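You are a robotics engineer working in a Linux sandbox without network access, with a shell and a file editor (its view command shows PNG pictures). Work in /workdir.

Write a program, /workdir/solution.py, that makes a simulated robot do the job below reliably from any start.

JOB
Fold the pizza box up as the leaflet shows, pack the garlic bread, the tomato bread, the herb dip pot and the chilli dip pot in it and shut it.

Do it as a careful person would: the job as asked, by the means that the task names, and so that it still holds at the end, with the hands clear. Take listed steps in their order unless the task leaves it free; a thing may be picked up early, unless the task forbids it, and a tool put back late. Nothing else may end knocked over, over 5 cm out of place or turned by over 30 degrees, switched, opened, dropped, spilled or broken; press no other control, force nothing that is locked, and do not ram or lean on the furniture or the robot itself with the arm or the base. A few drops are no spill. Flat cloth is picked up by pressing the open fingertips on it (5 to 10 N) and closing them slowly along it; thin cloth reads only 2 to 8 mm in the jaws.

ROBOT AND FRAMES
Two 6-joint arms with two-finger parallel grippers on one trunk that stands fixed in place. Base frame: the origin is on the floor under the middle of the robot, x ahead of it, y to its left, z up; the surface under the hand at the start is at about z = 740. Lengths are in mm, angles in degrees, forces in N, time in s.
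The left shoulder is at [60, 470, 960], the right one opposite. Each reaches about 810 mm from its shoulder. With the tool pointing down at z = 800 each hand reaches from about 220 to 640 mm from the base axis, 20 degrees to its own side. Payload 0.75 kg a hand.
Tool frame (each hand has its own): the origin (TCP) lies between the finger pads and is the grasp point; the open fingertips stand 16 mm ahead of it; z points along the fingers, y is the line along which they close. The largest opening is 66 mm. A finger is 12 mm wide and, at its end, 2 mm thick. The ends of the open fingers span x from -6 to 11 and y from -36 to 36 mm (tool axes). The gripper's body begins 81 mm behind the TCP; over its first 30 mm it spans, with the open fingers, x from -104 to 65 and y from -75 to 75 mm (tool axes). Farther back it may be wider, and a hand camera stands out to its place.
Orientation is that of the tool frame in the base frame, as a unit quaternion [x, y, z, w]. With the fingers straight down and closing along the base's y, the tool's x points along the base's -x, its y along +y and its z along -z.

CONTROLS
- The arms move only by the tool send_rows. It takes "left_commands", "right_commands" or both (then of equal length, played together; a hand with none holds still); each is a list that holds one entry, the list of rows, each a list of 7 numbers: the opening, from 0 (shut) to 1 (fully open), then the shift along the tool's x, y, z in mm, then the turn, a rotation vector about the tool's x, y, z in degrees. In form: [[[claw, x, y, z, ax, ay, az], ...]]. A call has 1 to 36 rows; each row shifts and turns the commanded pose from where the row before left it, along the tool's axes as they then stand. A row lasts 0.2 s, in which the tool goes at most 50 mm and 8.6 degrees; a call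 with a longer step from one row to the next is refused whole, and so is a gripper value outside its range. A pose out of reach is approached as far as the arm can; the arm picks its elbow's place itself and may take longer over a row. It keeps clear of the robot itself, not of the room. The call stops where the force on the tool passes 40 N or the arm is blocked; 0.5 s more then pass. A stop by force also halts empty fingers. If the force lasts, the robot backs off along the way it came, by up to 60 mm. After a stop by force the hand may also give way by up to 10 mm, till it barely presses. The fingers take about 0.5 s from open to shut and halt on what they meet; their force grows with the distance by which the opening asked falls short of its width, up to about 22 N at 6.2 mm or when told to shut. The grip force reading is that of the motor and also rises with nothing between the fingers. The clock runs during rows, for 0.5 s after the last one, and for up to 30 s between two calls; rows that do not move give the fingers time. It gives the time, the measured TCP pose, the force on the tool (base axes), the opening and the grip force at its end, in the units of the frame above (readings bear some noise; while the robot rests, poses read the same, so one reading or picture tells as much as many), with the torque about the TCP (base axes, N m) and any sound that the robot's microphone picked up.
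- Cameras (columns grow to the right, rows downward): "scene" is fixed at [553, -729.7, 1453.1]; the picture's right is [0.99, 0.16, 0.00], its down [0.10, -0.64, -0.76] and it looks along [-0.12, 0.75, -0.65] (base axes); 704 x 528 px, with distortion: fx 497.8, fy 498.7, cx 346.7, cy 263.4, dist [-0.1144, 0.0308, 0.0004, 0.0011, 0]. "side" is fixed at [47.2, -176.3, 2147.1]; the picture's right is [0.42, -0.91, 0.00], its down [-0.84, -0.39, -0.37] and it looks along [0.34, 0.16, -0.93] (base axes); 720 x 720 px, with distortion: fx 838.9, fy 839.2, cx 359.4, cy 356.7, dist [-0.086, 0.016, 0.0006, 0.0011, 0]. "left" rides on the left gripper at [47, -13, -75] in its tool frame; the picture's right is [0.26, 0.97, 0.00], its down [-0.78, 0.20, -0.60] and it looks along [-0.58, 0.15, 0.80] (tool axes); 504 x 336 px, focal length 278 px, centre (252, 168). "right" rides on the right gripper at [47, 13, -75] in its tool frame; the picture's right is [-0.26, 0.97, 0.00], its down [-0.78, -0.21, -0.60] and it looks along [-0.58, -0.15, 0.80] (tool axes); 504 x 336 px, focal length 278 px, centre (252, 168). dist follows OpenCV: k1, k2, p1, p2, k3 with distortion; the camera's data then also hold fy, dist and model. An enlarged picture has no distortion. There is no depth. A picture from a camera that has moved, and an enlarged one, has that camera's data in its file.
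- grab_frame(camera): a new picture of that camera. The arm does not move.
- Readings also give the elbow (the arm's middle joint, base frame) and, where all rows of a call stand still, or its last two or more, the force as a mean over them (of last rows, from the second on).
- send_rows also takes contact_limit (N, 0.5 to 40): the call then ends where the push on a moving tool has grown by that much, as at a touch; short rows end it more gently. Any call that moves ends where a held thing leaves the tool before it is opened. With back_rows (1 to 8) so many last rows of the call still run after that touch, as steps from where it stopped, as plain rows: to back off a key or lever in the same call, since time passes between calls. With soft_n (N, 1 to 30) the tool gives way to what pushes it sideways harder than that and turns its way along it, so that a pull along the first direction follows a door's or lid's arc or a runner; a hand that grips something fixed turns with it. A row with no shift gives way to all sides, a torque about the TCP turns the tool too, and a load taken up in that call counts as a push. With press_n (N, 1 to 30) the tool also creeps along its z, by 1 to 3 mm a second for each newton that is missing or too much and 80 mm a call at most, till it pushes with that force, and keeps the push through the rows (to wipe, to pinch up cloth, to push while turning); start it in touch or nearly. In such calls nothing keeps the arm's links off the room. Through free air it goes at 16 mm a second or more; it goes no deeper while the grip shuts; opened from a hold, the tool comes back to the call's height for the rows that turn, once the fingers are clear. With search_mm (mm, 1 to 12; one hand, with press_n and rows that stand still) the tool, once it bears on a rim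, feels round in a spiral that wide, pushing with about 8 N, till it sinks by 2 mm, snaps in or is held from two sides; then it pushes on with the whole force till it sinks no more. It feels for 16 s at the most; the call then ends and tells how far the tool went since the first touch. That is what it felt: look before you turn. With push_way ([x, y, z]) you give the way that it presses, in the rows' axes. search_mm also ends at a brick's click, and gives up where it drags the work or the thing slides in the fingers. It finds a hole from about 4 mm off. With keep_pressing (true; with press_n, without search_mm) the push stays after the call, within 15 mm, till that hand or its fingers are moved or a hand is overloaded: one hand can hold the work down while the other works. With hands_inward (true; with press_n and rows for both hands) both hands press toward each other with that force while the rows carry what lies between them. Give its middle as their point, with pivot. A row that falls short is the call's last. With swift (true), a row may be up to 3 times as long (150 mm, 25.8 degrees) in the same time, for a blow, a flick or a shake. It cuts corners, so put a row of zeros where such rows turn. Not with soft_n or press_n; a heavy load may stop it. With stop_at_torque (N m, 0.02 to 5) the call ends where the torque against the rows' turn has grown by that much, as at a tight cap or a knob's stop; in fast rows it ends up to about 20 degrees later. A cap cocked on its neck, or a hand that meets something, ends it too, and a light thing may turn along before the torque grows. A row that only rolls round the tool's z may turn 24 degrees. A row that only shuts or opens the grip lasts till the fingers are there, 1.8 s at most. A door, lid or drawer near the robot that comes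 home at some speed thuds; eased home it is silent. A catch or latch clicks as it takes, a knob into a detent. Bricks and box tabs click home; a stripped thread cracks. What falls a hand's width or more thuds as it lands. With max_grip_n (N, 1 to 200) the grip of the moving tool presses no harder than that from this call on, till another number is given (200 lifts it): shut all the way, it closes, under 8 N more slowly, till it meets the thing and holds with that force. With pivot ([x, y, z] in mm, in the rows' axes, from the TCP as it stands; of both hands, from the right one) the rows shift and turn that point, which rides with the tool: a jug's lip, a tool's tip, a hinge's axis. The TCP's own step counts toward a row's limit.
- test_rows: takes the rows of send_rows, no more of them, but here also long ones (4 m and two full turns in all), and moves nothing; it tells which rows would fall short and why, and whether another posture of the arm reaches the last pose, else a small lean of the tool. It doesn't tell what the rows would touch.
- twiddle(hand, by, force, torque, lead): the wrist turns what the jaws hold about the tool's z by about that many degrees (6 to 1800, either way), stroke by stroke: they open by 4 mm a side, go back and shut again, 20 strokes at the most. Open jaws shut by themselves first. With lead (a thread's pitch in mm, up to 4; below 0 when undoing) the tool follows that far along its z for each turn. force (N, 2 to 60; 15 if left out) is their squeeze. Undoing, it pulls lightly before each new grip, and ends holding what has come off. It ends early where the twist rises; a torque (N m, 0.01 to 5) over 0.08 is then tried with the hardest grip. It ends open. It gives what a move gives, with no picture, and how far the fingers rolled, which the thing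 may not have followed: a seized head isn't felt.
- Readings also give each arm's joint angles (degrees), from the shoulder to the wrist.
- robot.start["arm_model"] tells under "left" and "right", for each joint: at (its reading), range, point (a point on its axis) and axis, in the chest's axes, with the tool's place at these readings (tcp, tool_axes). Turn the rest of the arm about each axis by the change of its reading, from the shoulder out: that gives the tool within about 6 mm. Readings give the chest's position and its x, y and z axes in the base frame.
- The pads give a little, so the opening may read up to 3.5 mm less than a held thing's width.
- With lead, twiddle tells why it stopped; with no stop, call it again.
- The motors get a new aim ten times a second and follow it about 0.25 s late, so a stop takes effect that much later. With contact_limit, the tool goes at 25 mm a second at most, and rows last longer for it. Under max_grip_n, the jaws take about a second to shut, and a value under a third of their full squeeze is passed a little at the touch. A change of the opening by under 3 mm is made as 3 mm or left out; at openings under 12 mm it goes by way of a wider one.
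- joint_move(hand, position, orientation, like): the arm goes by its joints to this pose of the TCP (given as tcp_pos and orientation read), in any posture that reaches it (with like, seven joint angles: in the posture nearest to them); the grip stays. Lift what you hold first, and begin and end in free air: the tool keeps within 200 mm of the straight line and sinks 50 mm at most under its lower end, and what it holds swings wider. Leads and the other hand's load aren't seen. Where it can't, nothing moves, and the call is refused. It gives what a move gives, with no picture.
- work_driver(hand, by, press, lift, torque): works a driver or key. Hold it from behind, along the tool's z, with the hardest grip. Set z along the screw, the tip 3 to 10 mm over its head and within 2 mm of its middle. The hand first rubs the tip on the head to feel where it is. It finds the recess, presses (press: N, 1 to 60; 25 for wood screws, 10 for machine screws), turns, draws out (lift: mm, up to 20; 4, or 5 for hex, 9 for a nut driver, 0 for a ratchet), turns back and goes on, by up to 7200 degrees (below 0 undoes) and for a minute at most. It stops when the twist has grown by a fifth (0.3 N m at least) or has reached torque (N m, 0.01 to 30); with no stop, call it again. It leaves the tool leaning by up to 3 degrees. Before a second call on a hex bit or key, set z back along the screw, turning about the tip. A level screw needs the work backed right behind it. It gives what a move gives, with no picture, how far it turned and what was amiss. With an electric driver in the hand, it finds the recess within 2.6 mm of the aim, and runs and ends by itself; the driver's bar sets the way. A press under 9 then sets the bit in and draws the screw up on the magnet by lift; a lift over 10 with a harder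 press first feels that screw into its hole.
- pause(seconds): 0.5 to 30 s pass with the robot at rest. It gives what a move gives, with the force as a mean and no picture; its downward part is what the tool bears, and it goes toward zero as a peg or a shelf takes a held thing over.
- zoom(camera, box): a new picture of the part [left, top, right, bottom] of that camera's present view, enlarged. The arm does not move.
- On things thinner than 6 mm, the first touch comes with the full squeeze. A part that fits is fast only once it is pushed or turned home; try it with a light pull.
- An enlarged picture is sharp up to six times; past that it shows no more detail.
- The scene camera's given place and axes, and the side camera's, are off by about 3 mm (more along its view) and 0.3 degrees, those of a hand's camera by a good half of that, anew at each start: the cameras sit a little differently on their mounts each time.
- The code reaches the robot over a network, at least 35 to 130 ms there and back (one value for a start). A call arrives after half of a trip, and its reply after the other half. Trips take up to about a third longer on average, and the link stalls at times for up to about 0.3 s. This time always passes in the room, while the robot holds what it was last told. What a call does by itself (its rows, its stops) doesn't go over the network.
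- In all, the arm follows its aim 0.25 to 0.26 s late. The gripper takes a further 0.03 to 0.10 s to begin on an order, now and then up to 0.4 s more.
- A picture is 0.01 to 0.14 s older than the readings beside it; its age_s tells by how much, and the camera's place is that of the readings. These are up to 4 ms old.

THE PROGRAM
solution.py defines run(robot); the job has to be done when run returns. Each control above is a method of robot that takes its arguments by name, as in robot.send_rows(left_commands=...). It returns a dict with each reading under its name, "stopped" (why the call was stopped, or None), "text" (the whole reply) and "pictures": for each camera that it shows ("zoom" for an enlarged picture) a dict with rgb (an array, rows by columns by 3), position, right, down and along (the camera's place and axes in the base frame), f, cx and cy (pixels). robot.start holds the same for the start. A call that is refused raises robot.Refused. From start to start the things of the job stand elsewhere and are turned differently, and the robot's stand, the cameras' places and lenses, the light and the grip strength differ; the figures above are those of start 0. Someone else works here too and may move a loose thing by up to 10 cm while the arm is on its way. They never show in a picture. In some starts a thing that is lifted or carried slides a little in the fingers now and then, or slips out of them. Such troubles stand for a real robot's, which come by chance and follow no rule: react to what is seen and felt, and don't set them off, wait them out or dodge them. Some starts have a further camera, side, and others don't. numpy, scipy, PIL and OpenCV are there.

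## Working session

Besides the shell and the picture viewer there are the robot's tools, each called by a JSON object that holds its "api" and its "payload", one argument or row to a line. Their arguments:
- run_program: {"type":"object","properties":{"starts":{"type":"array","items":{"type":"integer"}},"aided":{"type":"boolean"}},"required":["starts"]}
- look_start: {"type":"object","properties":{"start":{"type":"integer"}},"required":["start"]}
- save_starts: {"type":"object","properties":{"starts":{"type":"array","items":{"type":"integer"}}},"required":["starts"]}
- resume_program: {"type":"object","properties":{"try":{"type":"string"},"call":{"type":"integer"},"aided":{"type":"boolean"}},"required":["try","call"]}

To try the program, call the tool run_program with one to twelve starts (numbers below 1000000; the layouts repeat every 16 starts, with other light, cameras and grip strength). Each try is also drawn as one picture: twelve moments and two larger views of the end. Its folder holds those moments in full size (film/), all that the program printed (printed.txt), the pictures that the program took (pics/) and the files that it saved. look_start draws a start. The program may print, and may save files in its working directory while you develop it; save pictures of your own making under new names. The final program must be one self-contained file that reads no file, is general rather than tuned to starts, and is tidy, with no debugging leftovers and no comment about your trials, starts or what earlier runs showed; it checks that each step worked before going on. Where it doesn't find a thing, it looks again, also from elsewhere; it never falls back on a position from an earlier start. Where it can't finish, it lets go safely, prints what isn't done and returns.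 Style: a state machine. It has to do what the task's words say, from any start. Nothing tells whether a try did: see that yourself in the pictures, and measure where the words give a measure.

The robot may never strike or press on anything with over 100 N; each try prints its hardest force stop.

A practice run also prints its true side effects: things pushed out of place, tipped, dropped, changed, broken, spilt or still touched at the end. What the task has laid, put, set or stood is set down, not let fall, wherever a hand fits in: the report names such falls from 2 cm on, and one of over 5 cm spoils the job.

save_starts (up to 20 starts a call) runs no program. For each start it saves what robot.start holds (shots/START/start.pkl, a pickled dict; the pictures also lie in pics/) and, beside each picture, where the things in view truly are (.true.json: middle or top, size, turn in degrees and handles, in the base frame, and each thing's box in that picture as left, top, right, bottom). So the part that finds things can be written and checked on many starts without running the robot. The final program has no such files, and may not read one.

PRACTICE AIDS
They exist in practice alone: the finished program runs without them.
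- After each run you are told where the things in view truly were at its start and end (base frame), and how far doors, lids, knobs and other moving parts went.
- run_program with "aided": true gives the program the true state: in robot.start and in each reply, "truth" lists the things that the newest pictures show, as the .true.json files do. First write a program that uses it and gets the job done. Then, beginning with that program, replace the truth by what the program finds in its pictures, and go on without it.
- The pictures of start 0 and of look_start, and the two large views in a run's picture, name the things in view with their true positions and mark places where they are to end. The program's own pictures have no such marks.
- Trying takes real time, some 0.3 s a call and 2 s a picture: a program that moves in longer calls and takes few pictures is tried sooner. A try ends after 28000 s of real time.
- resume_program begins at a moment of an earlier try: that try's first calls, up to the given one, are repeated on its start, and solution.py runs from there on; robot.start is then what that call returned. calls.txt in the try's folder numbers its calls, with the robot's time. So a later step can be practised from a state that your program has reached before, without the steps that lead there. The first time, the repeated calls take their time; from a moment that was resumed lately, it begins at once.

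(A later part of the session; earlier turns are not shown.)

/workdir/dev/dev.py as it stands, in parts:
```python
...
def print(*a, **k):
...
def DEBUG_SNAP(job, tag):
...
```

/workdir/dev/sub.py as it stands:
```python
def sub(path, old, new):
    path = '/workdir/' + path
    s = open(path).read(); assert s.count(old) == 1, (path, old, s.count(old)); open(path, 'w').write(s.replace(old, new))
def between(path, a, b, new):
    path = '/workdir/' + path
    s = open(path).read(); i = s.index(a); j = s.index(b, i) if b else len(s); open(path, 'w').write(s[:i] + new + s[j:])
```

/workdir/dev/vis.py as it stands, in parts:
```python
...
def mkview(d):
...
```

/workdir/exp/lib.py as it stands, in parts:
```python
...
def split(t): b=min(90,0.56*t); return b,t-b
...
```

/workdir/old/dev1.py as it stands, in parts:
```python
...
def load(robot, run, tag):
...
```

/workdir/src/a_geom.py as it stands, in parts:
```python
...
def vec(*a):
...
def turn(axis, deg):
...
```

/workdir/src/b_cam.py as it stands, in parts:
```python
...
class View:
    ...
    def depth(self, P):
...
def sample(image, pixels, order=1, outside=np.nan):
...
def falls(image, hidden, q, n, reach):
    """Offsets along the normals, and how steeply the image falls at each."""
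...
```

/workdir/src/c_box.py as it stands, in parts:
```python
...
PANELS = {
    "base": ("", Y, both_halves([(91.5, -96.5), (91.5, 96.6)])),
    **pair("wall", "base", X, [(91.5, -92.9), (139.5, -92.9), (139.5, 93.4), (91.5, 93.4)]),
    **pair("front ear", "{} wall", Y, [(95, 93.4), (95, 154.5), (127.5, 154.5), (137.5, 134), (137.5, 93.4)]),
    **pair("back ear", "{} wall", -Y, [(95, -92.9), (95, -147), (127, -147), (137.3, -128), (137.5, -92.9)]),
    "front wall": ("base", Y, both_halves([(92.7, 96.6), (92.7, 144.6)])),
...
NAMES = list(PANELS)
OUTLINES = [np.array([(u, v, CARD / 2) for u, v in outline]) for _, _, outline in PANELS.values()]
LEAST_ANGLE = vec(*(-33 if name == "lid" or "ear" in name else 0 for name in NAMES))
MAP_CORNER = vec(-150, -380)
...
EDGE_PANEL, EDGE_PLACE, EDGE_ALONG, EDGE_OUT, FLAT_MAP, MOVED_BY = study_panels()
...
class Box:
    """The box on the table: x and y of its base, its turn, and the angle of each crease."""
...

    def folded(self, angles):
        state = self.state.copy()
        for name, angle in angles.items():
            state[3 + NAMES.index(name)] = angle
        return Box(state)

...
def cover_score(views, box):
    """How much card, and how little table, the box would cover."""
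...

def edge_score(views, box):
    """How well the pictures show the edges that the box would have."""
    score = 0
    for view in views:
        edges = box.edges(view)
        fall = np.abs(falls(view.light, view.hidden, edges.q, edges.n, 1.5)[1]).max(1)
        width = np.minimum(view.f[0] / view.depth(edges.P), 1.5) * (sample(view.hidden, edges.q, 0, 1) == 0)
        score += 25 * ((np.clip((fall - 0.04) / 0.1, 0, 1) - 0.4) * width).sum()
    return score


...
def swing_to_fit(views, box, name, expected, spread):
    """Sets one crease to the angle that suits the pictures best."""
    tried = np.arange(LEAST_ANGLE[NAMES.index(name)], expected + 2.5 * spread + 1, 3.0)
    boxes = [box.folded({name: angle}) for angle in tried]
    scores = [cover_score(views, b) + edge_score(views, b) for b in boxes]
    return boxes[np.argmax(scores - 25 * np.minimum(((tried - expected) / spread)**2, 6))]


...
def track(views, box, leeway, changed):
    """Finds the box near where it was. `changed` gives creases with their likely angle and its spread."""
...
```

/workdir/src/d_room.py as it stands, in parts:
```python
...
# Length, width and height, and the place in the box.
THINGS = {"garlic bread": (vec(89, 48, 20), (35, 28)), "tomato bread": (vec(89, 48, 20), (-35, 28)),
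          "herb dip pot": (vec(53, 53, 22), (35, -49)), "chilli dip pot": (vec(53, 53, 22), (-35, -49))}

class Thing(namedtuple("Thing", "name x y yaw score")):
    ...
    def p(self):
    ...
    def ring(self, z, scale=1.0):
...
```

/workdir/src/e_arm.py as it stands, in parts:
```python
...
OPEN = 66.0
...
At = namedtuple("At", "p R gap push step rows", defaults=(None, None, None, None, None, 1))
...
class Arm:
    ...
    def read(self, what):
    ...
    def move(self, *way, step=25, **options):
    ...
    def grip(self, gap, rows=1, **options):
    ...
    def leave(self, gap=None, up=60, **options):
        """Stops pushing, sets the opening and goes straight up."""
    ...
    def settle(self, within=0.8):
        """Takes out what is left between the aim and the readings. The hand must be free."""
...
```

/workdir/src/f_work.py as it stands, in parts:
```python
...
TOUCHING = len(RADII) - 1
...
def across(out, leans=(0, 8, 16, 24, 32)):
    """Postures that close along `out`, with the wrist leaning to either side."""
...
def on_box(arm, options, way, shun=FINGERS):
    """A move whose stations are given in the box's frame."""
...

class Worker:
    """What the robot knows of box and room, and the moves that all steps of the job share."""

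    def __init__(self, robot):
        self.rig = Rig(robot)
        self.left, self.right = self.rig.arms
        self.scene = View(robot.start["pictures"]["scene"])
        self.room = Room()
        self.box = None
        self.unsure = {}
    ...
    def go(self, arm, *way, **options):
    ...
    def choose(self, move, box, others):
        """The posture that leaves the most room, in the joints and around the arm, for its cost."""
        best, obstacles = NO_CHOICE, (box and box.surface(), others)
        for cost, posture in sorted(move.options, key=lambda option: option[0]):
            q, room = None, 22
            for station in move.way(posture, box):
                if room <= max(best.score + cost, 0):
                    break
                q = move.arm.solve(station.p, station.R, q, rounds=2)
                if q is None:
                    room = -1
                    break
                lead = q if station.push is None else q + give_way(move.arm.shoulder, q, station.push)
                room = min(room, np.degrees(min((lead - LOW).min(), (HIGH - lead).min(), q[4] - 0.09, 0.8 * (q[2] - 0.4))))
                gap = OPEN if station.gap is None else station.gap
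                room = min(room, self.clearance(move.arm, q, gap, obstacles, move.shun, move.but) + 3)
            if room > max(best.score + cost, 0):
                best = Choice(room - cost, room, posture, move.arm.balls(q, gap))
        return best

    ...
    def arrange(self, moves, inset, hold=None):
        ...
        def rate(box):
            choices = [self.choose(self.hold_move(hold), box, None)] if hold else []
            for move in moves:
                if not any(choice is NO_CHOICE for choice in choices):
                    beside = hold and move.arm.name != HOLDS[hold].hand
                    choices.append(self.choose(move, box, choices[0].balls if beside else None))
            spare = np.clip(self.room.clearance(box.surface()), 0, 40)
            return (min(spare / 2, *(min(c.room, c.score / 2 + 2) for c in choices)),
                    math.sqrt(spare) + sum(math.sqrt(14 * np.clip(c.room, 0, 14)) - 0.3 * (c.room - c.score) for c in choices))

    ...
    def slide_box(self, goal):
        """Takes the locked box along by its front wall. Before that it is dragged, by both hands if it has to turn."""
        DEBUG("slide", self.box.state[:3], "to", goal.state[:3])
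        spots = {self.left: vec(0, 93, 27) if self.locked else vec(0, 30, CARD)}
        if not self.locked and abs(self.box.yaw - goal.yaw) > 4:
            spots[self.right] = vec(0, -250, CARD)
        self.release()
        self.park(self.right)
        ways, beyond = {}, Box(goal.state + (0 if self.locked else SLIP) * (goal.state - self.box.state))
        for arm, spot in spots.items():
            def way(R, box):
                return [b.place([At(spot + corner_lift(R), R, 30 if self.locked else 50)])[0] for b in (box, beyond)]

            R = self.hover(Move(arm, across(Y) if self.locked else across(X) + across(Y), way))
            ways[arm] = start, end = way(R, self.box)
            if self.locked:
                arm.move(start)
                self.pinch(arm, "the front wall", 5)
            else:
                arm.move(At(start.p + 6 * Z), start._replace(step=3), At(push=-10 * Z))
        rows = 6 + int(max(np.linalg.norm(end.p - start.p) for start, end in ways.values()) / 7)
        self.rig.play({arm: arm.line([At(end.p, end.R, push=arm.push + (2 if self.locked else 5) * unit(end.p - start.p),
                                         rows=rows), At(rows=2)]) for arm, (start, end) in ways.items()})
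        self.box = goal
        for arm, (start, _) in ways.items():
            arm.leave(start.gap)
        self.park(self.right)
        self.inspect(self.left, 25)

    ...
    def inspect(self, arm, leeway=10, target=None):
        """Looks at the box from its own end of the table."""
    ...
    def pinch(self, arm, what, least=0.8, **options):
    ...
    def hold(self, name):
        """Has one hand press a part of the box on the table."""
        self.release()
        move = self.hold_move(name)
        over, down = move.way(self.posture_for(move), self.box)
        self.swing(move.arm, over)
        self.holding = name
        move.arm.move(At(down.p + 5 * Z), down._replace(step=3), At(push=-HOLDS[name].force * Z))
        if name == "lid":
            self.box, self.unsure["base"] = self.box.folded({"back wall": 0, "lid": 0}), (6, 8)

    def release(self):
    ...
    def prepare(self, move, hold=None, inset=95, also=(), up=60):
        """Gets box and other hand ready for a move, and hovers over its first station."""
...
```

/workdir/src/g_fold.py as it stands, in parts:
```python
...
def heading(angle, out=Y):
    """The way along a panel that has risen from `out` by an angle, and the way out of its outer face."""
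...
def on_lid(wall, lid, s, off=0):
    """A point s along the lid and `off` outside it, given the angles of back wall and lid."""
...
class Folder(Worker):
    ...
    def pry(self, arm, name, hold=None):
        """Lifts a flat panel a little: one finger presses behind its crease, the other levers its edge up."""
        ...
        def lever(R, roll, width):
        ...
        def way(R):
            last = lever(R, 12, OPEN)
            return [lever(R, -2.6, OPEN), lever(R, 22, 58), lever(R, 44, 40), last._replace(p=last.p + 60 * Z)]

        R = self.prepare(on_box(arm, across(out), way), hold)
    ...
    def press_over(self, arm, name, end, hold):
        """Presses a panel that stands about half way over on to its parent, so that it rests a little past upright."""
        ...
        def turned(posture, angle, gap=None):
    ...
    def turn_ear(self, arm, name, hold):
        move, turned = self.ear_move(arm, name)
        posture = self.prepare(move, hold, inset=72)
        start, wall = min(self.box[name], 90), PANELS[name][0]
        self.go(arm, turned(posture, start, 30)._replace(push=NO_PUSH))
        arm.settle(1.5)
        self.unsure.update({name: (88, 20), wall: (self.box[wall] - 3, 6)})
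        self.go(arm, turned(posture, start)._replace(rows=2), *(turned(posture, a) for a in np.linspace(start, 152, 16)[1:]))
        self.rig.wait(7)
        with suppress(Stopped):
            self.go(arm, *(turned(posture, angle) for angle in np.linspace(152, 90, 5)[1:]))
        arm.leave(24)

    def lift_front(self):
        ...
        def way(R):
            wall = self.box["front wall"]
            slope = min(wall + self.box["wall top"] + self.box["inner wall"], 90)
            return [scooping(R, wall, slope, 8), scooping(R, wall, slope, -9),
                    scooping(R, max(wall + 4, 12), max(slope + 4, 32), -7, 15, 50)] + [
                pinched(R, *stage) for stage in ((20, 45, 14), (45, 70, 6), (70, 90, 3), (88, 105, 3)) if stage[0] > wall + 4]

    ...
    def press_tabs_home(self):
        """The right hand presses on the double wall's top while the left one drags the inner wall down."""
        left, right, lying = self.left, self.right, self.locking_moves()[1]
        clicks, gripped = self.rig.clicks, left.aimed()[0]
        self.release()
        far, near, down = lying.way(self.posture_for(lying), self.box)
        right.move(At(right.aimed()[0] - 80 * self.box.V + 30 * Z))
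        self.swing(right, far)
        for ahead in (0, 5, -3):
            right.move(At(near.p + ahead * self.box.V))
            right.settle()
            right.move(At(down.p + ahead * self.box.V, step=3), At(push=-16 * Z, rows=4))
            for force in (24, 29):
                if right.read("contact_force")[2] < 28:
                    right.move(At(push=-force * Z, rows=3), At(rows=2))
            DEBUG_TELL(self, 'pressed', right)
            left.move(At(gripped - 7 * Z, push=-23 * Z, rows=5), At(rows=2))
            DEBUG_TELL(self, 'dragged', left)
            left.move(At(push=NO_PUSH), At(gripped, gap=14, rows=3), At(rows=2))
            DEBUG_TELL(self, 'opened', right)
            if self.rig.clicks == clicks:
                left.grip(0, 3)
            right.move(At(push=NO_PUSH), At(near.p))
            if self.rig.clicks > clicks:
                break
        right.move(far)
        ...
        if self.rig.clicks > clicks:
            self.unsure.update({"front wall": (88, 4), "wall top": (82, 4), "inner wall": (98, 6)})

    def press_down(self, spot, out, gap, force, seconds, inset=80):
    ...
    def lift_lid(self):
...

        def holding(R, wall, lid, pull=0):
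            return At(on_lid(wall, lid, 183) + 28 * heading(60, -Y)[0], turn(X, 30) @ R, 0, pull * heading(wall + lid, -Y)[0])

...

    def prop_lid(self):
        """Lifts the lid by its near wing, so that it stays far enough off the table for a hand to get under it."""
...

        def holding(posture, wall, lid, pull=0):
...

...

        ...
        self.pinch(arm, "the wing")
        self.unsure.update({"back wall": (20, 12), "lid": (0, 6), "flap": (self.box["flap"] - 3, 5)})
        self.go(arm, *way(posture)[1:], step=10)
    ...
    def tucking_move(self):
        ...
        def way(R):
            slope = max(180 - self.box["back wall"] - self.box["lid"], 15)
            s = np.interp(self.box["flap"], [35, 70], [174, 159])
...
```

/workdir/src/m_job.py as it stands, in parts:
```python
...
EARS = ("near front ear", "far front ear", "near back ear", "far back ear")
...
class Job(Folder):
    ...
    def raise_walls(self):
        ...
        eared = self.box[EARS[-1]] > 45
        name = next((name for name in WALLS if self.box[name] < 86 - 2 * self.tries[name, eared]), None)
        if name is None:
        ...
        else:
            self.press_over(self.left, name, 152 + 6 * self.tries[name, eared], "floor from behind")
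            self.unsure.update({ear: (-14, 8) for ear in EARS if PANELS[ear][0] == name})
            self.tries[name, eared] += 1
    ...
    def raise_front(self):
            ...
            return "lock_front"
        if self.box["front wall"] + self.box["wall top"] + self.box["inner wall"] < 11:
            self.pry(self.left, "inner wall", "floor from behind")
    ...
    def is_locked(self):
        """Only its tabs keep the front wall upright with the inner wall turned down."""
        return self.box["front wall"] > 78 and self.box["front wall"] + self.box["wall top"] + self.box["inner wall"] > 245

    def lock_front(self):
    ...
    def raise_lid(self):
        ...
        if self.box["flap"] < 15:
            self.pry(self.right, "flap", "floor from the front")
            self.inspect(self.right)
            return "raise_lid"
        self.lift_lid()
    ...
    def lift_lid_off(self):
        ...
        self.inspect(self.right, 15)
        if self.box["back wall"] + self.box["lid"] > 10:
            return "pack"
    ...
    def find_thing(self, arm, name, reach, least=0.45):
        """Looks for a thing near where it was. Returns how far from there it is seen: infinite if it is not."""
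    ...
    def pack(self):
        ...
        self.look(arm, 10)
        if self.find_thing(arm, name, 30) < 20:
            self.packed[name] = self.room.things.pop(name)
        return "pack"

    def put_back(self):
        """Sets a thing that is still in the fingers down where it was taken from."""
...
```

View /tmp/a.png

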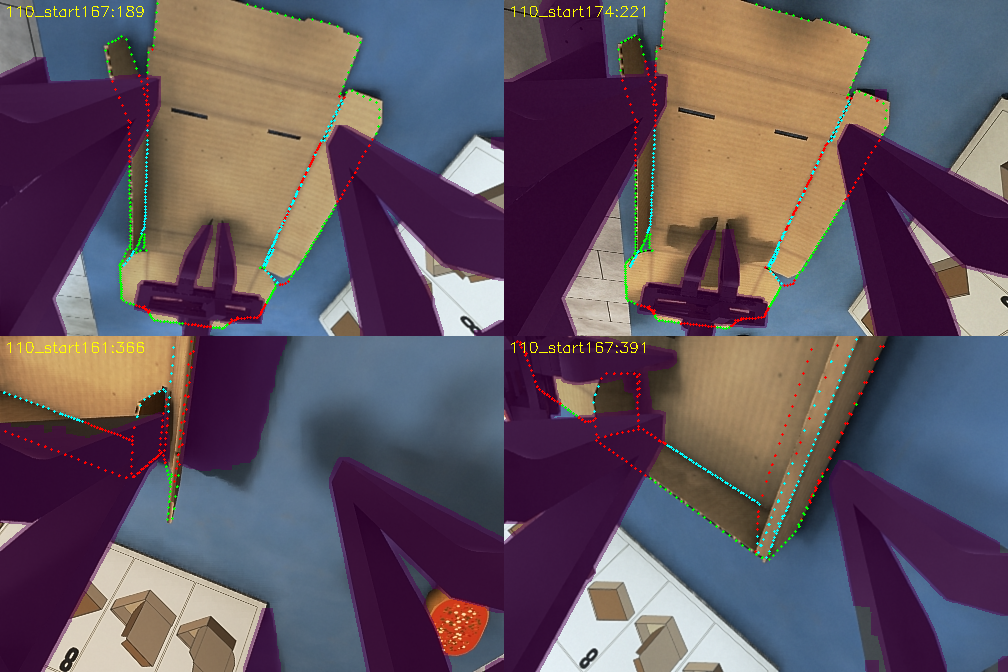

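```bash
cd /workdir && sed -n '/== lock_front/,/== raise_lid/p' runs/110_start167/log.txt | grep -v "posture\|^   at\|REFUSED" | sed 's/ nW .. fW .. nFE .. fFE .. nBE .. fBE ..//' | cut -c1-150; for s in 161 162 163 165 168 169 170 171 173 174 175; do echo -n "$s: "; sed -n '/== lock_front/,/== raise_lid/p' runs/110_start$s/log.txt | grep -o "^[0-9]* [a-z]*ed\|heard.*\|WT [0-9/]*" | tr -s ' \n' ' ' | sed 's/[0-9]* rolled//; s/heard[a-z :]*click/CLICK/g' | cut -c1-260; echo; done; grep -h "snap.*let go\|snap.*ajar" runs/110_start167/log.txt | cut -c1-150
```

```text
== lock_front @358 t=818 real=611
  look 360 l 0.99/72 [379.9 115.2   1.4] err [-0.1 -7.8  0.4] 
364 rolled [379. 124.   1.] FW 89 WT 97 IW 59 | p[-3.9 90.4 16. ] d[-3.9  5.3 -3.4] w32.4 F[-2.  0.  5.]
367 squeezed [380. 125.   1.] FW 90 WT 71 IW 109 | p[-2.9 94.6 19.2] d[-2.9  1.1  0.2] w8.1 F[-6.  6.  4.]
377 pressed [382. 123.   1.] FW 90 WT 72 IW 108 | p[-82.   99.4  50.8] d[-2.  -2.6 -7.2] w0.0 F[-0.  1. 27.]
  >> 378 heard: click, click
379 dragged [382. 123.   1.] FW 90 WT 83 IW 98 | p[-0.2 92.5 17.8] d[-0.2 -1.   5.8] w8.4 F[-1.  1. 32.]
381 opened [382. 123.   1.] FW 90 WT 84 IW 95 | p[-81.9  99.2  49.9] d[-1.9 -2.8 -8.1] w0.0 F[-0.  0. 28.]
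  look 386 l 0.85/176 [381.6 114.8   0.8] err [-0.4 -8.2 -0.2] FW 90/89 WT 49/84 IW 97/95
== lock_front @386 t=874 real=665
  look 391 l 0.54/43 [380.7 114.4   0.9] err [-1.3 -7.6 -0.1] WT 49/84
While locking the inner wall: the box does not look as expected
  snap 393 trouble [382. 122.   1.] tip 0 fW 90 FW 89 WT 84 IW 95 BW 0
  look 407 * 0.94/669 [380.6 120.9   2.2] err [-0.4 -9.1  0.2] WT 52/84
== lock_front @407 t=921 real=693
  look 411 l 0.51/38 [379.4 121.6   2.4] err [-0.6 -7.4  0.4] WT 52/84 IW 101/95
415 rolled [380. 129.   2.] FW 89 WT 84 IW 96 | p[-6.4 97.  12.1] d[-6.4 11.9 -7.3] w31.9 F[-4.  4.  1.]
418 squeezed [380. 132.   1.] FW 90 WT 81 IW 100 | p[-4.3 96.2 17.1] d[-4.3  2.7 -1.9] w8.4 F[-5.  5. -1.]
429 pressed [383. 129.   1.] tip 1 FW 90 WT 81 IW 99 | p[-80.5  98.4  50.5] d[-0.5 -3.6 -7.5] w0.0 F[-1.  0. 29.]
431 dragged [383. 129.   1.] FW 90 WT 87 IW 93 | p[-0.7 93.6 16. ] d[-0.7  0.1  4. ] w8.4 F[-0.  1. 31.]
433 opened [383. 129.   1.] FW 90 WT 88 IW 91 | p[-79.8  97.9  50. ] d[ 0.2 -4.1 -8. ] w0.0 F[ 2.  1. 30.]
443 pressed [385. 127.   1.] tip 1 FW 90 WT 89 IW 92 | p[-75.2 102.9  49.4] d[ 4.8 -4.1 -8.6] w0.0 F[ 2.  6. 28.]
445 dragged [385. 127.   1.] FW 90 WT 89 IW 92 BW -1 | p[ 1.3 91.3 20.3] d[ 1.3 -2.2  8.3] w8.4 F[ 0.  2. 34.]
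447 opened [385. 127.   1.] FW 90 WT 90 IW 90 BW -1 | p[-74.6 102.1  49.1] d[ 5.4 -4.9 -8.9] w0.0 F[ 2.  5. 28.]
455 pressed [386. 127.   2.] tip 1 FW 90 WT 90 IW 90 | p[-81.1  95.2  49.7] d[-1.1 -3.8 -8.3] w0.0 F[-1. -3. 30.]
  STOP 456 send_rows stopped in row 7 (left hand): the force on the tool passed its limit at 40 N 
While locking the inner wall: stopped in row 7 (left hand): the force on the tool passed its limit at 40 N (the readings are from after the stop); the
  snap 458 trouble [386. 127.   2.] tip 0 fW 89 FW 90 WT 91 IW 90 BW -0
   astray right [ 2.8  3.1 21.1]
  look 472 * 0.95/647 [386.7 117.5   1.6] err [ 0.7 -9.5 -0.4] FW 88 WT 60/90 IW 131
== lock_front @472 t=1031 real=795
  look 474 l 0.93/166 [386.1 117.5   1.8] err [ 0.1 -9.5 -0.2] 
   miss [-0.6 -1.2 -0.7] F [ 4.7 -2.2 22. ]
== raise_lid @478 t=1051 real=806
161: WT 11/17 WT 17  WT 97 393 squeezed WT 74 CLICK, click 404 pressed WT 80 406 dragged WT 88 408 opened WT 89 WT 81/89 

162: WT 22/16  WT 98 417 squeezed WT 75 CLICK, click 428 pressed WT 80 430 dragged WT 86 432 opened WT 87 WT 81/87 

163: WT 12/17 WT 12/17  WT 97 386 squeezed WT 75 CLICK, click 397 pressed WT 80 399 dragged WT 91 401 opened WT 91 WT 81/91 

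165:  WT 98 424 squeezed WT 74 CLICK, click 435 pressed WT 80 437 dragged WT 86 439 opened WT 87 WT 90/87 

168: WT 8/16  WT 98 342 squeezed WT 72 353 pressed WT 75 CLICK, click 355 dragged WT 84 357 opened WT 85 WT 81/85 

169:  WT 97 354 squeezed WT 75 365 pressed WT 79 CLICK, click 367 dragged WT 90 369 opened WT 90 WT 81/90 

170:  WT 97 393 squeezed WT 75 CLICK, click 404 pressed WT 80 406 dragged WT 87 408 opened WT 88 WT 90/88 

171:  WT 97 355 squeezed WT 72 366 pressed WT 76 CLICK, click 368 dragged WT 84 370 opened WT 85 WT 81/85 

173:  WT 97 386 squeezed WT 74 CLICK, click 397 pressed WT 80 399 dragged WT 86 401 opened WT 87 WT 81/87 

174: WT 8/17  WT 97 414 squeezed WT 74 425 pressed WT 76 CLICK, click 427 dragged WT 84 429 opened WT 86 WT 81/86 

175: WT 16/22  WT 98 408 squeezed WT 73 CLICK, click 419 pressed WT 80 421 dragged WT 85 423 opened WT 86 WT 81/86 

  snap 834 ajar [427. 139.   1.] tip 0 FW 90 WT 79 IW 100 BW 91 lid 58 flap 74
  snap 846 let go [425. 139.   2.] tip 0 FW 90 WT 79 IW 100 BW 88 lid 93 fWg 102 flap 86
```

```bash
cd /workdir && cat > dev/series.py <<'EOF'
import sys, glob, pickle, re
name = sys.argv[1]
for run in sys.argv[2:]:
    log = open(f'/workdir/runs/{run}/log.txt').read().split('\n'); out = []; last = None; tag = ''
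    for l in log:
        if l.startswith('=='): tag = l.split()[1][:9]
        if l.startswith('slide'): tag += '+S'
        m = re.match(r'  look (\d+)', l)
        if m:
            v = pickle.load(open(f'/workdir/runs/{run}/look_{int(m[1]):04d}.pkl', 'rb'))['true'].get(name)
            if v is not None and v > 70 and (last is None or abs(v - last) > 0.7): out.append(f'{m[1]}:{tag}:{v:.0f}'); last = v
    print(run[-3:], *out)
EOF
python3 dev/series.py "wall top" 110_start{161,162,163,165,167,168,169,170,171,173,175}
```

```text
161 413:lock_fron:89 424:raise_lid:91 666:pack+S:89 720:swing_lid+S:88 741:shut:87
162 437:lock_fron:87 448:raise_lid:91 557:fold_wing+S:90 664:lift_lid_+S:88 784:swing_lid+S:87 805:shut:85
163 406:lock_fron+S:91 486:fold_wing+S:90 612:lift_lid_+S:88 734:swing_lid+S:87 755:shut:85
165 444:lock_fron:87 471:raise_lid:92 482:raise_lid+S:91 703:pack+S:89 758:swing_lid+S:88 779:shut:86
167 386:lock_fron:84 472:lock_fron:90 582:fold_wing+S:80 696:lift_lid_+S:80 815:swing_lid+S:79
168 362:lock_fron:85 373:raise_lid:94 602:pack+S:92 657:swing_lid+S:91 678:shut:89
169 374:lock_fron:90 385:raise_lid:92 466:fold_wing+S:91 501:fold_wing+S:89 567:lift_lid_+S:88 654:pack+S:87 728:shut:85
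170 413:lock_fron:88 424:raise_lid:91 494:fold_wing+S:89 584:lift_lid_+S:88 700:swing_lid+S:87 721:shut:86
171 375:lock_fron:85 385:lock_fron+S:84 393:raise_lid+S:91 400:raise_lid+S:90 617:pack+S:88 680:swing_lid+S:86 701:shut:85
173 406:lock_fron:87 417:raise_lid:91 502:fold_wing+S:90 589:lift_lid_+S:88 709:swing_lid+S:87 730:shut:86
175 428:lock_fron:86 439:raise_lid:92 706:lift_lid_:91 781:pack+S:90 834:swing_lid+S:88 843:swing_lid+S+S:87 864:shut:85
```

```bash
cd /workdir && cat > /tmp/e6.py <<'EOF'
exec(open('dev/sub.py').read())
G, F, D, M, C = 'src/g_fold.py', 'src/f_work.py', 'src/d_room.py', 'src/m_job.py', 'src/c_box.py'
# walls
sub(M, 'self.box[name] < 86 - 2 * self.tries[name, eared]), None)', 'self.box[name] < 86 - (2 if eared else 6) * self.tries[name, eared]), None)')
sub(M, 'self.press_over(self.left, name, 152 + 6 * self.tries[name, eared], "floor from behind")', 'self.press_over(self.left, name, 152, "floor from behind")')
sub(M, '{ear: (-14, 8) for ear in EARS', '{ear: (-14, 10) for ear in EARS')
sub(C, '-33 if name == "lid" or "ear" in name else 0', '-48 if name == "lid" or "ear" in name else 0')
# ears
sub(G, '''        self.unsure.update({name: (88, 20), wall: (self.box[wall] - 3, 6)})
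''', '''        self.unsure.update({name: (start, 25), wall: (self.box[wall] - 3, 6)})
        self.pinch(arm, f"the {name}")
        self.unsure[name] = (88, 20)
''')
sub(G, '''        self.go(arm, turned(posture, start)._replace(rows=2), *(turned''', '''        arm.gap = 2
        self.go(arm, turned(posture, start)._replace(rows=2), *(turned''')
sub(G, '''        arm.gap = 2
''', '''        arm.grip(turned(posture, start).gap, 4)
''')
sub(G, '''        self.go(arm, turned(posture, start)._replace(rows=2), *(turned(posture, a) for a in np.linspace(start, 152, 16)[1:]))
''', '''        self.go(arm, *(turned(posture, angle) for angle in np.linspace(start, 152, 16)[1:]))
''')
# pry
sub(G, '''            return [lever(R, -2.6, OPEN), lever(R, 22, 58), lever(R, 44, 40), last._replace(p=last.p + 60 * Z)]
''', '''            pressing = [lever(R, *stage)._replace(push=-21 * Z) for stage in ((-2.6, OPEN), (22, 58), (44, 40))]
            return pressing + [last._replace(p=last.p + 60 * Z)]
''')
sub(F, 'q[4] - 0.09, 0.8', 'min(q[4], lead[4]) - 0.09, 0.8')
# lock
sub(M, '''        return self.box["front wall"] > 78 and self.box["front wall"] + self.box["wall top"] + self.box["inner wall"] > 245
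''', '''        return self.box["front wall"] > 78 and (self.rig.clicks > 0 or self.box.slope("inner wall") > 245)
''')
sub(G, '''            self.unsure.update({"front wall": (88, 4), "wall top": (82, 4), "inner wall": (98, 6)})
''', '''            self.box = self.box.folded({"wall top": 86, "inner wall": 94})
            self.unsure = {"front wall": (88, 6)}
''')
sub(C, '''    def folded(self, angles):''', '''    def slope(self, name):
        """The sum of the creases' angles from the table to a panel."""
        return MOVED_BY[NAMES.index(name)] @ self.state[3:]

    def folded(self, angles):''')
sub(M, 'self.box["front wall"] + self.box["wall top"] + self.box["inner wall"] < 11', 'self.box.slope("inner wall") < 11')
sub(G, '''            wall = self.box["front wall"]
            slope = min(wall + self.box["wall top"] + self.box["inner wall"], 90)
''', '''            wall, slope = self.box["front wall"], min(self.box.slope("inner wall"), 90)
''')
sub(G, '''            wall = self.box["front wall"]
            slope = wall + self.box["wall top"] + self.box["inner wall"]
''', '''            wall, slope = self.box["front wall"], self.box.slope("inner wall")
''')
for f in (G, M):
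    s = open(f).read().replace('self.box["back wall"] + self.box["lid"]', 'self.box.slope("lid")').replace('self.box["back wall"] - self.box["lid"]', 'self.box.slope("lid")'); open(f, 'w').write(s)
sub(F, '''                                         rows=rows), At(rows=2)]) for arm, (start, end) in ways.items()})
        self.box = goal
''', '''                                         rows=rows), At(rows=2)]) for arm, (start, end) in ways.items()})
        self.box = goal
        if self.locked:
            # A pinch works the inner wall up a little, and a push takes it down again.
            self.left.move(At(push=-15 * Z, rows=3), At(rows=2))
''')
# lid hold
sub(F, '''class Worker:
''', '''def as_held(box, hold):
    return box.folded({"back wall": 0, "lid": 0}) if hold == "lid" else box


class Worker:
''')
sub(F, 'choices.append(self.choose(move, box, choices[0].balls if beside else None))', 'choices.append(self.choose(move, as_held(box, hold), choices[0].balls if beside else None))')
sub(F, '''        if name == "lid":
            self.box, self.unsure["base"] = self.box.folded({"back wall": 0, "lid": 0}), (6, 8)
''', '''        if name == "lid":
            self.box, self.unsure["base"] = as_held(self.box, name), (6, 8)
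''')
sub(M, '''            self.pry(self.right, "flap", "floor from the front")
            self.inspect(self.right)
''', '''            self.pry(self.right, "flap", "lid" if self.box.slope("lid") > 4 else "floor from the front")
            if self.holding == "lid":
                self.release()
            self.inspect(self.right)
''')
between(G, '''        def holding(R, wall, lid, pull=0):
            return At(on_lid(wall, lid, 183)''', '''    def prop_lid(self):''', '''        def holding(R, wall, lid, pull=0, r=19):
            return At(on_lid(wall, lid, 183) + r * heading(60, -Y)[0], turn(X, 30) @ R, 0, pull * heading(wall + lid, -Y)[0])

        def way(R):
            wall, lid = self.box["back wall"], self.box["lid"]
            edge = on_lid(wall, lid, 183) + 38.3 * heading(wall + lid + max(self.box["flap"], 16), -Y)[0]
            return [At(edge + vec(0, 7, -8), turn(X, 20) @ R, 28), holding(R, wall, lid, r=28), holding(R, wall, lid)] + [
                holding(R, *stage) for stage in ((20, 3, 2), (40, 5, 4), (62, 8, 7), (82, 10, 10)) if stage[0] > wall + 5]

        R = self.prepare(on_box(arm, across(Y, (0, 8, 16)), way, TOUCHING), "floor from the front")
        around, standing, deeper, *rising = way(R)
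        self.go(arm, around)
        arm.settle(1.5)
        self.unsure.update({"flap": (20, 15)})
        arm.grip(0, max_grip_n=200)
        self.go(arm, standing, step=6)
        self.go(arm, At(gap=13, rows=3), deeper._replace(gap=13, rows=3))
        self.pinch(arm, "the flap")
        self.unsure.update({"back wall": (20, 20), "lid": (0, 10), "flap": (5, 15)})
        self.go(arm, *rising, step=12)
        DEBUG_SNAP(self, "lid up")
        self.pinch(arm, "the flap")
        self.go(arm, *(holding(R, *stage) for stage in ((62, 8, 4), (40, 5, 3), (20, 3, 3), (0, 0, 3))), step=12)
        arm.move(At(push=-5 * Z))
        self.box, self.unsure = as_held(self.box, "lid"), {"flap": (25, 15)}
        self.hold("lid")
        arm.leave(30)

''')
# packing
sub(D, '(35, 28)), "tomato bread": (vec(89, 48, 20), (-35, 28))', '(35, 24)), "tomato bread": (vec(89, 48, 20), (-35, 24))')
sub(D, '(35, -49)), "chilli dip pot": (vec(53, 53, 22), (-35, -49))', '(35, -53)), "chilli dip pot": (vec(53, 53, 22), (-35, -53))')
sub(M, '''        if self.find_thing(arm, name, 30) < 20:
''', '''        if self.find_thing(arm, name, 30) < 20 and self.leaves_room_for_flap(self.room.things[name]):
''')
sub(M, '''    def put_back(self):''', '''    def leaves_room_for_flap(self, thing):
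        return ((thing.ring(0) - self.box.origin) @ self.box.V).max() < 83

    def put_back(self):''')
EOF
python3 /tmp/e6.py; sed -n '/def turn_ear/,/def lift_front/p' src/g_fold.py; cat dev/vis.py | head -20
```

```text
    def turn_ear(self, arm, name, hold):
        move, turned = self.ear_move(arm, name)
        posture = self.prepare(move, hold, inset=72)
        start, wall = min(self.box[name], 90), PANELS[name][0]
        self.go(arm, turned(posture, start, 30)._replace(push=NO_PUSH))
        arm.settle(1.5)
        self.unsure.update({name: (start, 25), wall: (self.box[wall] - 3, 6)})
        self.pinch(arm, f"the {name}")
        self.unsure[name] = (88, 20)
        arm.grip(turned(posture, start).gap, 4)
        self.go(arm, *(turned(posture, angle) for angle in np.linspace(start, 152, 16)[1:]))
        self.rig.wait(7)
        with suppress(Stopped):
            self.go(arm, *(turned(posture, angle) for angle in np.linspace(152, 90, 5)[1:]))
        arm.leave(24)

    def lift_front(self):
import pickle,numpy as np,cv2,time,glob
for _f in ('a_geom','b_cam','c_box'): exec(open(f'/workdir/src/{_f}.py').read())
np.set_printoptions(precision=1,suppress=True,linewidth=200)
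def mkview(d):
    v=View(dict(rgb=d['rgb'],position=d['p'],right=d['R'][:,0],down=d['R'][:,1],along=d['R'][:,2],f=d['f'][0],fy=d['f'][1],cx=d['c'][0],cy=d['c'][1],**({'dist':d['dist']} if d.get('dist') is not None else {})))
    if 'doubt' in d: v.doubt=d['doubt']
    return v
def draw(v,box):
    im=v.rgb.copy(); e=box.edges(v); off,fd=find_edges(v,e,2.5)
    im[v.hidden>0]=im[v.hidden>0]//2+np.array([40,0,40],np.uint8)
    for q,o,f in zip(e.q,e.outer,fd): cv2.circle(im,tuple(((q-0.5)*4).round().astype(int).tolist()),4,((0,255,0) if o else (0,255,255)) if f else (255,0,0),-1,shift=2)
    return im
def mosaic(ims,cols,w=504,path='/tmp/a.png'):
    ims=[cv2.resize(i,(w,int(w*2/3)),interpolation=cv2.INTER_AREA) for i in ims]
    while len(ims)%cols: ims.append(ims[0]*0)
    cv2.imwrite(path,np.vstack([np.hstack(ims[i:i+cols]) for i in range(0,len(ims),cols)])[...,::-1])
```

```bash
cd /workdir && cat > dev/regress.py <<'EOF'
"""regress.py tag [pattern]: tracks the saved looks again and lists gross errors; PATCH=file changes the code first"""
import sys, os; exec(open('/workdir/dev/vis.py').read())
from multiprocessing import Pool
cv2.setNumThreads(1)
if os.environ.get('PATCH'): exec(open(os.environ['PATCH']).read())
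def one(f):
    d = pickle.load(open(f, 'rb')); T = d['true']
    names = [k for k in d['unsure'] if k in T and k not in ('base', 'wall top', 'inner wall')]
    if not names: return None
    before = Box(d['before'])
    if any(abs(before[k] - T[k]) > 14 for k in T if k in NAMES and k not in d['unsure'] and k not in ('wall top', 'inner wall')): return None
    s = track([mkview(v) for v in d['views']], before, d['leeway'], d['unsure'])
    return f.split('/')[-2][-3:] + ':' + f[-7:-4], s.share, [(k, s.box[k], T[k]) for k in names]
if __name__ == '__main__':
    files = sorted(f for p in sys.argv[1:] for f in glob.glob(f'/workdir/runs/{p}/look_*.pkl'))
    with Pool(2) as p: res = [r for r in p.map(one, files, 4) if r]
    errs = np.array([abs(a - b) for _, _, e in res for _, a, b in e])
    print(len(res), 'looks', len(errs), 'angles; >4:', (errs > 4).sum(), '>8:', (errs > 8).sum(), '>15:', (errs > 15).sum(), 'low share', sum(r[1] < 0.6 for r in res))
    print('; '.join(f'{n} {k} {a:.0f}/{b:.0f}' for n, s, e in res for k, a, b in e if abs(a - b) > 8))
EOF
export OMP_NUM_THREADS=1 OPENBLAS_NUM_THREADS=1; time python3 dev/regress.py '110_*'; cat > /tmp/p1.py <<'EOF'
def edge_score(views, box, counted):
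    score = 0
    for view in views:
        edges = box.edges(view)
        fall = np.abs(falls(view.light, view.hidden, edges.q, edges.n, 1.5)[1]).max(1)
        width = np.minimum(view.f[0] / view.depth(edges.P), 1.5) * (sample(view.hidden, edges.q, 0, 1) == 0)
        score += 25 * ((np.clip((fall - 0.04) / 0.1, 0, 1) - 0.4) * width)[counted[edges.index]].sum()
    return score
def swing_to_fit(views, box, name, expected, spread):
    k = NAMES.index(name)
    tried = np.arange(LEAST_ANGLE[k], expected + 2.5 * spread + 1, 3.0)
    boxes = [box.folded({name: angle}) for angle in tried]
    off_crease = np.abs((EDGE_PLACE - OUTLINES[k][0]) @ PANELS[name][1]) > 1
    scores = [cover_score(views, b) + edge_score(views, b, off_crease) for b in boxes]
    return boxes[np.argmax(scores - 25 * np.minimum(((tried - expected) / spread)**2, 6))]
EOF
PATCH=/tmp/p1.py python3 dev/regress.py '110_*'
```

```text
301 looks 418 angles; >4: 55 >8: 26 >15: 20 low share 0
161:753 flap 113/88; 162:817 flap 121/86; 163:479 back wall 15/1; 163:767 lid 73/93; 163:767 flap 98/87; 165:108 near wall -46/76; 165:108 near front ear -9/0; 165:108 near back ear 4/-19; 165:118 near wall -48/80; 165:118 near back ear 3/-22; 165:269 near front ear 88/-43; 165:269 near wall 56/84; 167:189 far wall 46/19; 167:715 flap 34/74; 167:849 flap 127/86; 168:091 near wall 32/23; 168:690 flap 125/85; 169:740 lid 83/94; 169:740 flap 119/86; 169:756 flap 123/85; 170:733 flap 65/86; 171:496 near wing 26/34; 171:713 flap 124/86; 173:742 flap 123/86; 174:221 far wall 49/19; 175:876 flap 124/86
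301 looks 418 angles; >4: 56 >8: 27 >15: 20 low share 0
161:753 flap 113/88; 162:817 flap 121/86; 163:479 back wall 15/1; 163:767 lid 73/93; 163:767 flap 98/87; 165:108 near wall -46/76; 165:108 near front ear -9/0; 165:108 near back ear 4/-19; 165:118 near wall -48/80; 165:118 near back ear 3/-22; 165:269 near front ear 88/-43; 165:269 near wall 56/84; 167:715 flap 34/74; 167:849 flap 127/86; 168:091 near wall 32/23; 168:690 flap 125/85; 169:586 flap 49/73; 169:740 lid 83/94; 169:740 flap 119/86; 169:756 flap 123/85; 170:413 front wall 81/89; 170:733 flap 65/86; 171:496 near wing 26/34; 171:713 flap 124/86; 173:608 flap 43/73; 173:742 flap 123/86; 175:876 flap 124/86
real	1m1.738s
user	1m58.098s
sys	0m0.806s
```

```bash
cd /workdir && cat > /tmp/e7.py <<'EOF'
exec(open('dev/sub.py').read())
G, F, D, M, C = 'src/g_fold.py', 'src/f_work.py', 'src/d_room.py', 'src/m_job.py', 'src/c_box.py'
sub(C, '-48 if name == "lid" or "ear" in name else 0', '-48 if name.endswith(" ear") else -20 if name in ("lid", "flap") else 0')
sub(C, '''def edge_score(views, box):
    """How well the pictures show the edges that the box would have."""''', '''def edge_score(views, box, counted):
    """How well the pictures show the edges that the box would have, of those that are counted."""''')
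sub(C, ' - 0.4) * width).sum()', ' - 0.4) * width)[counted[edges.index]].sum()')
between(C, '    tried = np.arange(LEAST_ANGLE[NAMES.index(name)]', '    return boxes[np.argmax', '''    k = NAMES.index(name)
    tried = np.arange(LEAST_ANGLE[k], expected + 2.5 * spread + 1, 3.0)
    boxes = [box.folded({name: angle}) for angle in tried]
    off_crease = np.abs((EDGE_PLACE - OUTLINES[k][0]) @ PANELS[name][1]) > 1
    scores = [cover_score(views, b) + edge_score(views, b, off_crease) for b in boxes]
''')
sub(G, '{"back wall": (20, 12), "lid": (0, 6), "flap": (self.box["flap"] - 3, 5)}', '{"back wall": (20, 12), "lid": (0, 6)}')
EOF
python3 /tmp/e7.py; python3 dev/looks.py 110_start163:767 110_start169:740 110_start163:479 110_start161:753 110_start163:783 110_start161:741; grep -A3 "look 767\|look 479" runs/110_start163/log.txt | cut -c1-170
```

```text
  look 479 l 0.93/28 [375.8 128.7   0.5] err [-7.2 -0.3  0.5] BW 15/1 lid -3
   pinch the front wall 8.4
  look 486 l 0.96/134 [424.2 157.3   0.1] err [-6.8 -2.7  0.1] 
   posture right 10 5
--
  look 767 l 0.62/104 [382.9 214.6   1. ] err [-6.1 -0.4  0. ] BW 86 lid 73/93 flap 98/87
== shut @767 t=1600 real=1286
== swing_lid @767 t=1600 real=1286
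== shut @769 t=1608 real=1289
```

View /tmp/a.png

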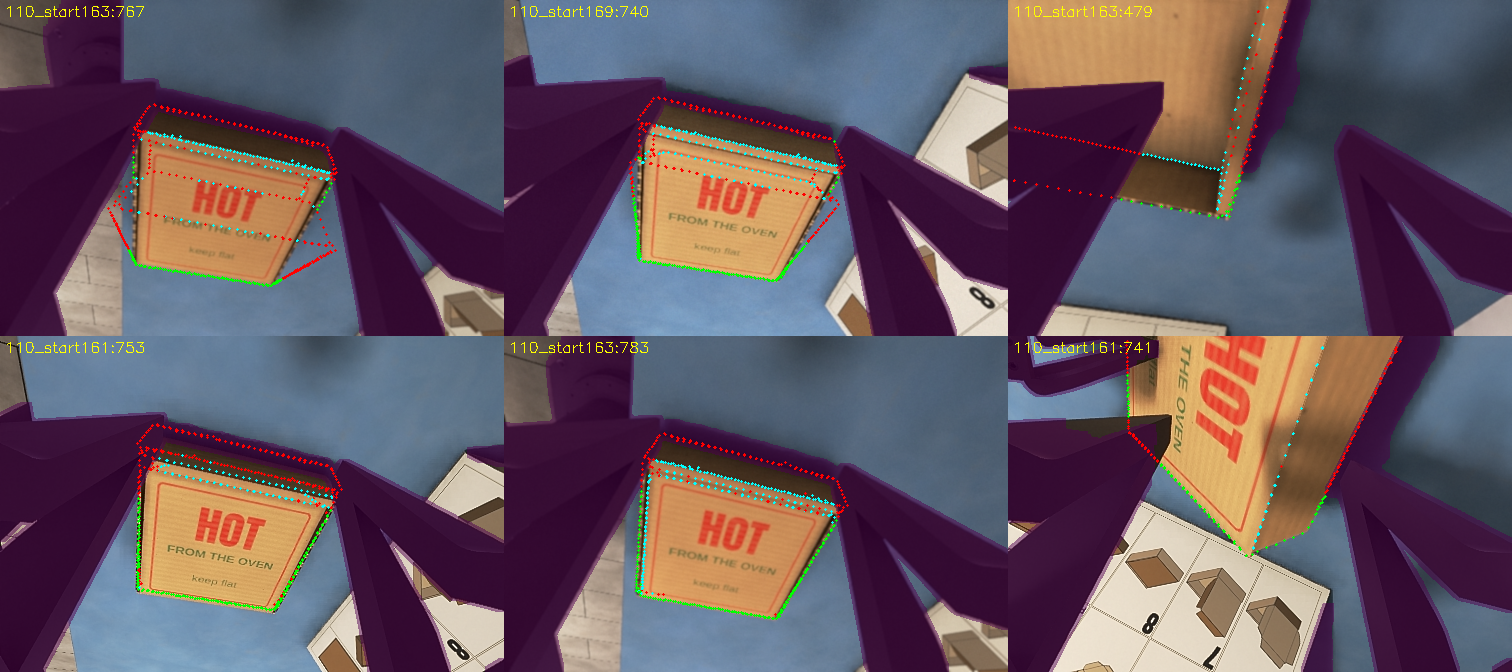

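```bash
cd /workdir && export OMP_NUM_THREADS=1 OPENBLAS_NUM_THREADS=1; sed -i "s/    if not names: return None/    if before['lid'] > 50 or d['unsure'].get('lid', (0,))[0] > 50: names = [k for k in names if k != 'flap'] if T.get('lid', 0) > 85 else names\n    if before['back wall'] < 5 and d['unsure'].get('back wall', (0, 0)) == (20, 12): d['unsure'].pop('flap', 0); names = [k for k in names if k != 'flap']\n    if not names: return None/" dev/regress.py; python3 dev/regress.py '110_*' '102_*' '095_*'; for w in "0 if name == 'lid' else 1" "0.5" "0 if name == 'lid' else 0.6"; do cat > /tmp/p1.py <<EOF
def edge_score(views, box, counted, inner):
    score = 0
    for view in views:
        edges = box.edges(view)
        fall = np.abs(falls(view.light, view.hidden, edges.q, edges.n, 1.5)[1]).max(1)
        width = np.minimum(view.f[0] / view.depth(edges.P), 1.5) * (sample(view.hidden, edges.q, 0, 1) == 0) * np.where(edges.outer, 1, inner)
        score += 25 * ((np.clip((fall - 0.04) / 0.1, 0, 1) - 0.4) * width)[counted[edges.index]].sum()
    return score
def swing_to_fit(views, box, name, expected, spread):
    k = NAMES.index(name)
    tried = np.arange(LEAST_ANGLE[k], expected + 2.5 * spread + 1, 3.0)
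    boxes = [box.folded({name: angle}) for angle in tried]
    off_crease = np.abs((EDGE_PLACE - OUTLINES[k][0]) @ PANELS[name][1]) > 1
    scores = [cover_score(views, b) + edge_score(views, b, off_crease, $w) for b in boxes]
    return boxes[np.argmax(scores - 25 * np.minimum(((tried - expected) / spread)**2, 6))]
EOF
echo "-- $w"; PATCH=/tmp/p1.py python3 dev/regress.py '110_*' '102_*' '095_*'; done
```

```text
-- 0 if name == 'lid' else 1
-- 0.5
-- 0 if name == 'lid' else 0.6multiprocessing.pool.RemoteTraceback: 
"""
Traceback (most recent call last):
  File "/workdir/dev/regress.py", line 9, in one
    if before['lid'] > 50 or d['unsure'].get('lid', (0,))[0] > 50: names = [k for k in names if k != 'flap'] if T.get('lid', 0) > 85 else names
       ^^^^^^
UnboundLocalError: cannot access local variable 'before' where it is not associated with a value
"""

The above exception was the direct cause of the following exception:

Traceback (most recent call last):
  File "/workdir/dev/regress.py", line 18, in <module>
    with Pool(2) as p: res = [r for r in p.map(one, files, 4) if r]
                                         ~~~~~^^^^^^^^^^^^^^^
UnboundLocalError: cannot access local variable 'before' where it is not associated with a value
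multiprocessing.pool.RemoteTraceback: 
"""
Traceback (most recent call last):
  File "/workdir/dev/regress.py", line 9, in one
    if before['lid'] > 50 or d['unsure'].get('lid', (0,))[0] > 50: names = [k for k in names if k != 'flap'] if T.get('lid', 0) > 85 else names
       ^^^^^^
UnboundLocalError: cannot access local variable 'before' where it is not associated with a value
"""

The above exception was the direct cause of the following exception:

Traceback (most recent call last):
  File "/workdir/dev/regress.py", line 18, in <module>
    with Pool(2) as p: res = [r for r in p.map(one, files, 4) if r]
                                         ~~~~~^^^^^^^^^^^^^^^
UnboundLocalError: cannot access local variable 'before' where it is not associated with a value
multiprocessing.pool.RemoteTraceback: 
"""
Traceback (most recent call last):
  File "/workdir/dev/regress.py", line 9, in one
    if before['lid'] > 50 or d['unsure'].get('lid', (0,))[0] > 50: names = [k for k in names if k != 'flap'] if T.get('lid', 0) > 85 else names
       ^^^^^^
UnboundLocalError: cannot access local variable 'before' where it is not associated with a value
"""

The above exception was the direct cause of the following exception:

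Traceback (most recent call last):
  File "/workdir/dev/regress.py", line 18, in <module>
    with Pool(2) as p: res = [r for r in p.map(one, files, 4) if r]
                                         ~~~~~^^^^^^^^^^^^^^^
UnboundLocalError: cannot access local variable 'before' where it is not associated with a value
multiprocessing.pool.RemoteTraceback: 
"""
Traceback (most recent call last):
  File "/workdir/dev/regress.py", line 9, in one
    if before['lid'] > 50 or d['unsure'].get('lid', (0,))[0] > 50: names = [k for k in names if k != 'flap'] if T.get('lid', 0) > 85 else names
       ^^^^^^
UnboundLocalError: cannot access local variable 'before' where it is not associated with a value
"""

The above exception was the direct cause of the following exception:

Traceback (most recent call last):
  File "/workdir/dev/regress.py", line 18, in <module>
    with Pool(2) as p: res = [r for r in p.map(one, files, 4) if r]
                                         ~~~~~^^^^^^^^^^^^^^^
UnboundLocalError: cannot access local variable 'before' where it is not associated with a value
```

```bash
cd /workdir && export OMP_NUM_THREADS=1 OPENBLAS_NUM_THREADS=1; python3 - <<'EOF'
s=open('dev/regress.py').read()
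s=s.replace("    before = Box(d['before'])\n","").replace("T = d['true']\n","T = d['true']; before = Box(d['before'])\n")
open('dev/regress.py','w').write(s)
EOF
python3 dev/regress.py '110_*' '102_*' '095_*' 2>&1 | tail -2 | cut -c1-900; cp /tmp/p1.py /tmp/p0.py; for w in "0 if name == 'lid' else 1" "0.5"; do sed "s/off_crease, .*) for b in boxes/off_crease, $w) for b in boxes/" /tmp/p0.py > /tmp/p1.py; echo "-- $w"; PATCH=/tmp/p1.py python3 dev/regress.py '110_*' '102_*' '095_*' 2>&1 | tail -2 | cut -c1-900; done
```

```text
493 looks 649 angles; >4: 64 >8: 23 >15: 11 low share 5
rt1:370 front wall 27/-0; rt3:434 front wall 86/52; rt4:339 front wall 32/-0; rt4:370 front wall 30/-0; rt4:434 front wall 29/-0; rt4:463 front wall 32/-0; rt6:428 back wall 15/0; rt6:708 far wing 41/102; rt6:708 near wing 84/98; t12:481 near wing 12/26; t12:492 near wing 21/47; t12:698 near wing 77/98; rt3:425 front wall 38/23; rt5:134 near back ear -16/-24; rt8:073 near wall 34/24; 163:479 back wall 15/1; 163:767 lid 81/93; 165:269 near front ear 88/-43; 165:269 near wall 56/84; 168:091 near wall 32/23; 170:413 front wall 81/89; 171:496 near wing 26/34; 173:742 lid 84/94
-- 0 if name == 'lid' else 1
493 looks 649 angles; >4: 65 >8: 22 >15: 12 low share 5
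rt1:370 front wall 27/-0; rt3:434 front wall 86/52; rt4:339 front wall 32/-0; rt4:370 front wall 30/-0; rt4:434 front wall 29/-0; rt4:463 front wall 32/-0; rt6:428 back wall 15/0; rt6:708 far wing 41/102; rt6:708 near wing 84/98; t12:481 near wing 12/26; t12:492 near wing 21/47; t12:698 far wing 55/102; t12:698 near wing 79/98; rt3:425 front wall 38/23; rt5:134 near back ear -16/-24; rt8:073 near wall 34/24; 163:479 back wall 15/1; 165:269 near front ear 88/-43; 165:269 near wall 56/84; 168:091 near wall 32/23; 170:413 front wall 81/89; 171:496 near wing 26/34
-- 0.5
493 looks 649 angles; >4: 59 >8: 21 >15: 12 low share 6
rt1:370 front wall 27/-0; rt3:434 front wall 87/52; rt4:339 front wall 32/-0; rt4:370 front wall 30/-0; rt4:434 front wall 29/-0; rt4:463 front wall 32/-0; rt6:367 front wall 78/89; rt6:428 back wall 15/0; rt6:708 far wing 41/102; rt6:708 near wing 84/98; t12:481 near wing 12/26; t12:492 near wing 21/47; t12:698 far wing 55/102; t12:698 near wing 79/98; rt3:425 front wall 56/23; rt5:134 near back ear -16/-24; 163:479 back wall 15/1; 165:269 near front ear 87/-43; 167:849 lid 85/93; 170:413 front wall 81/89; 171:496 near wing 26/34
```

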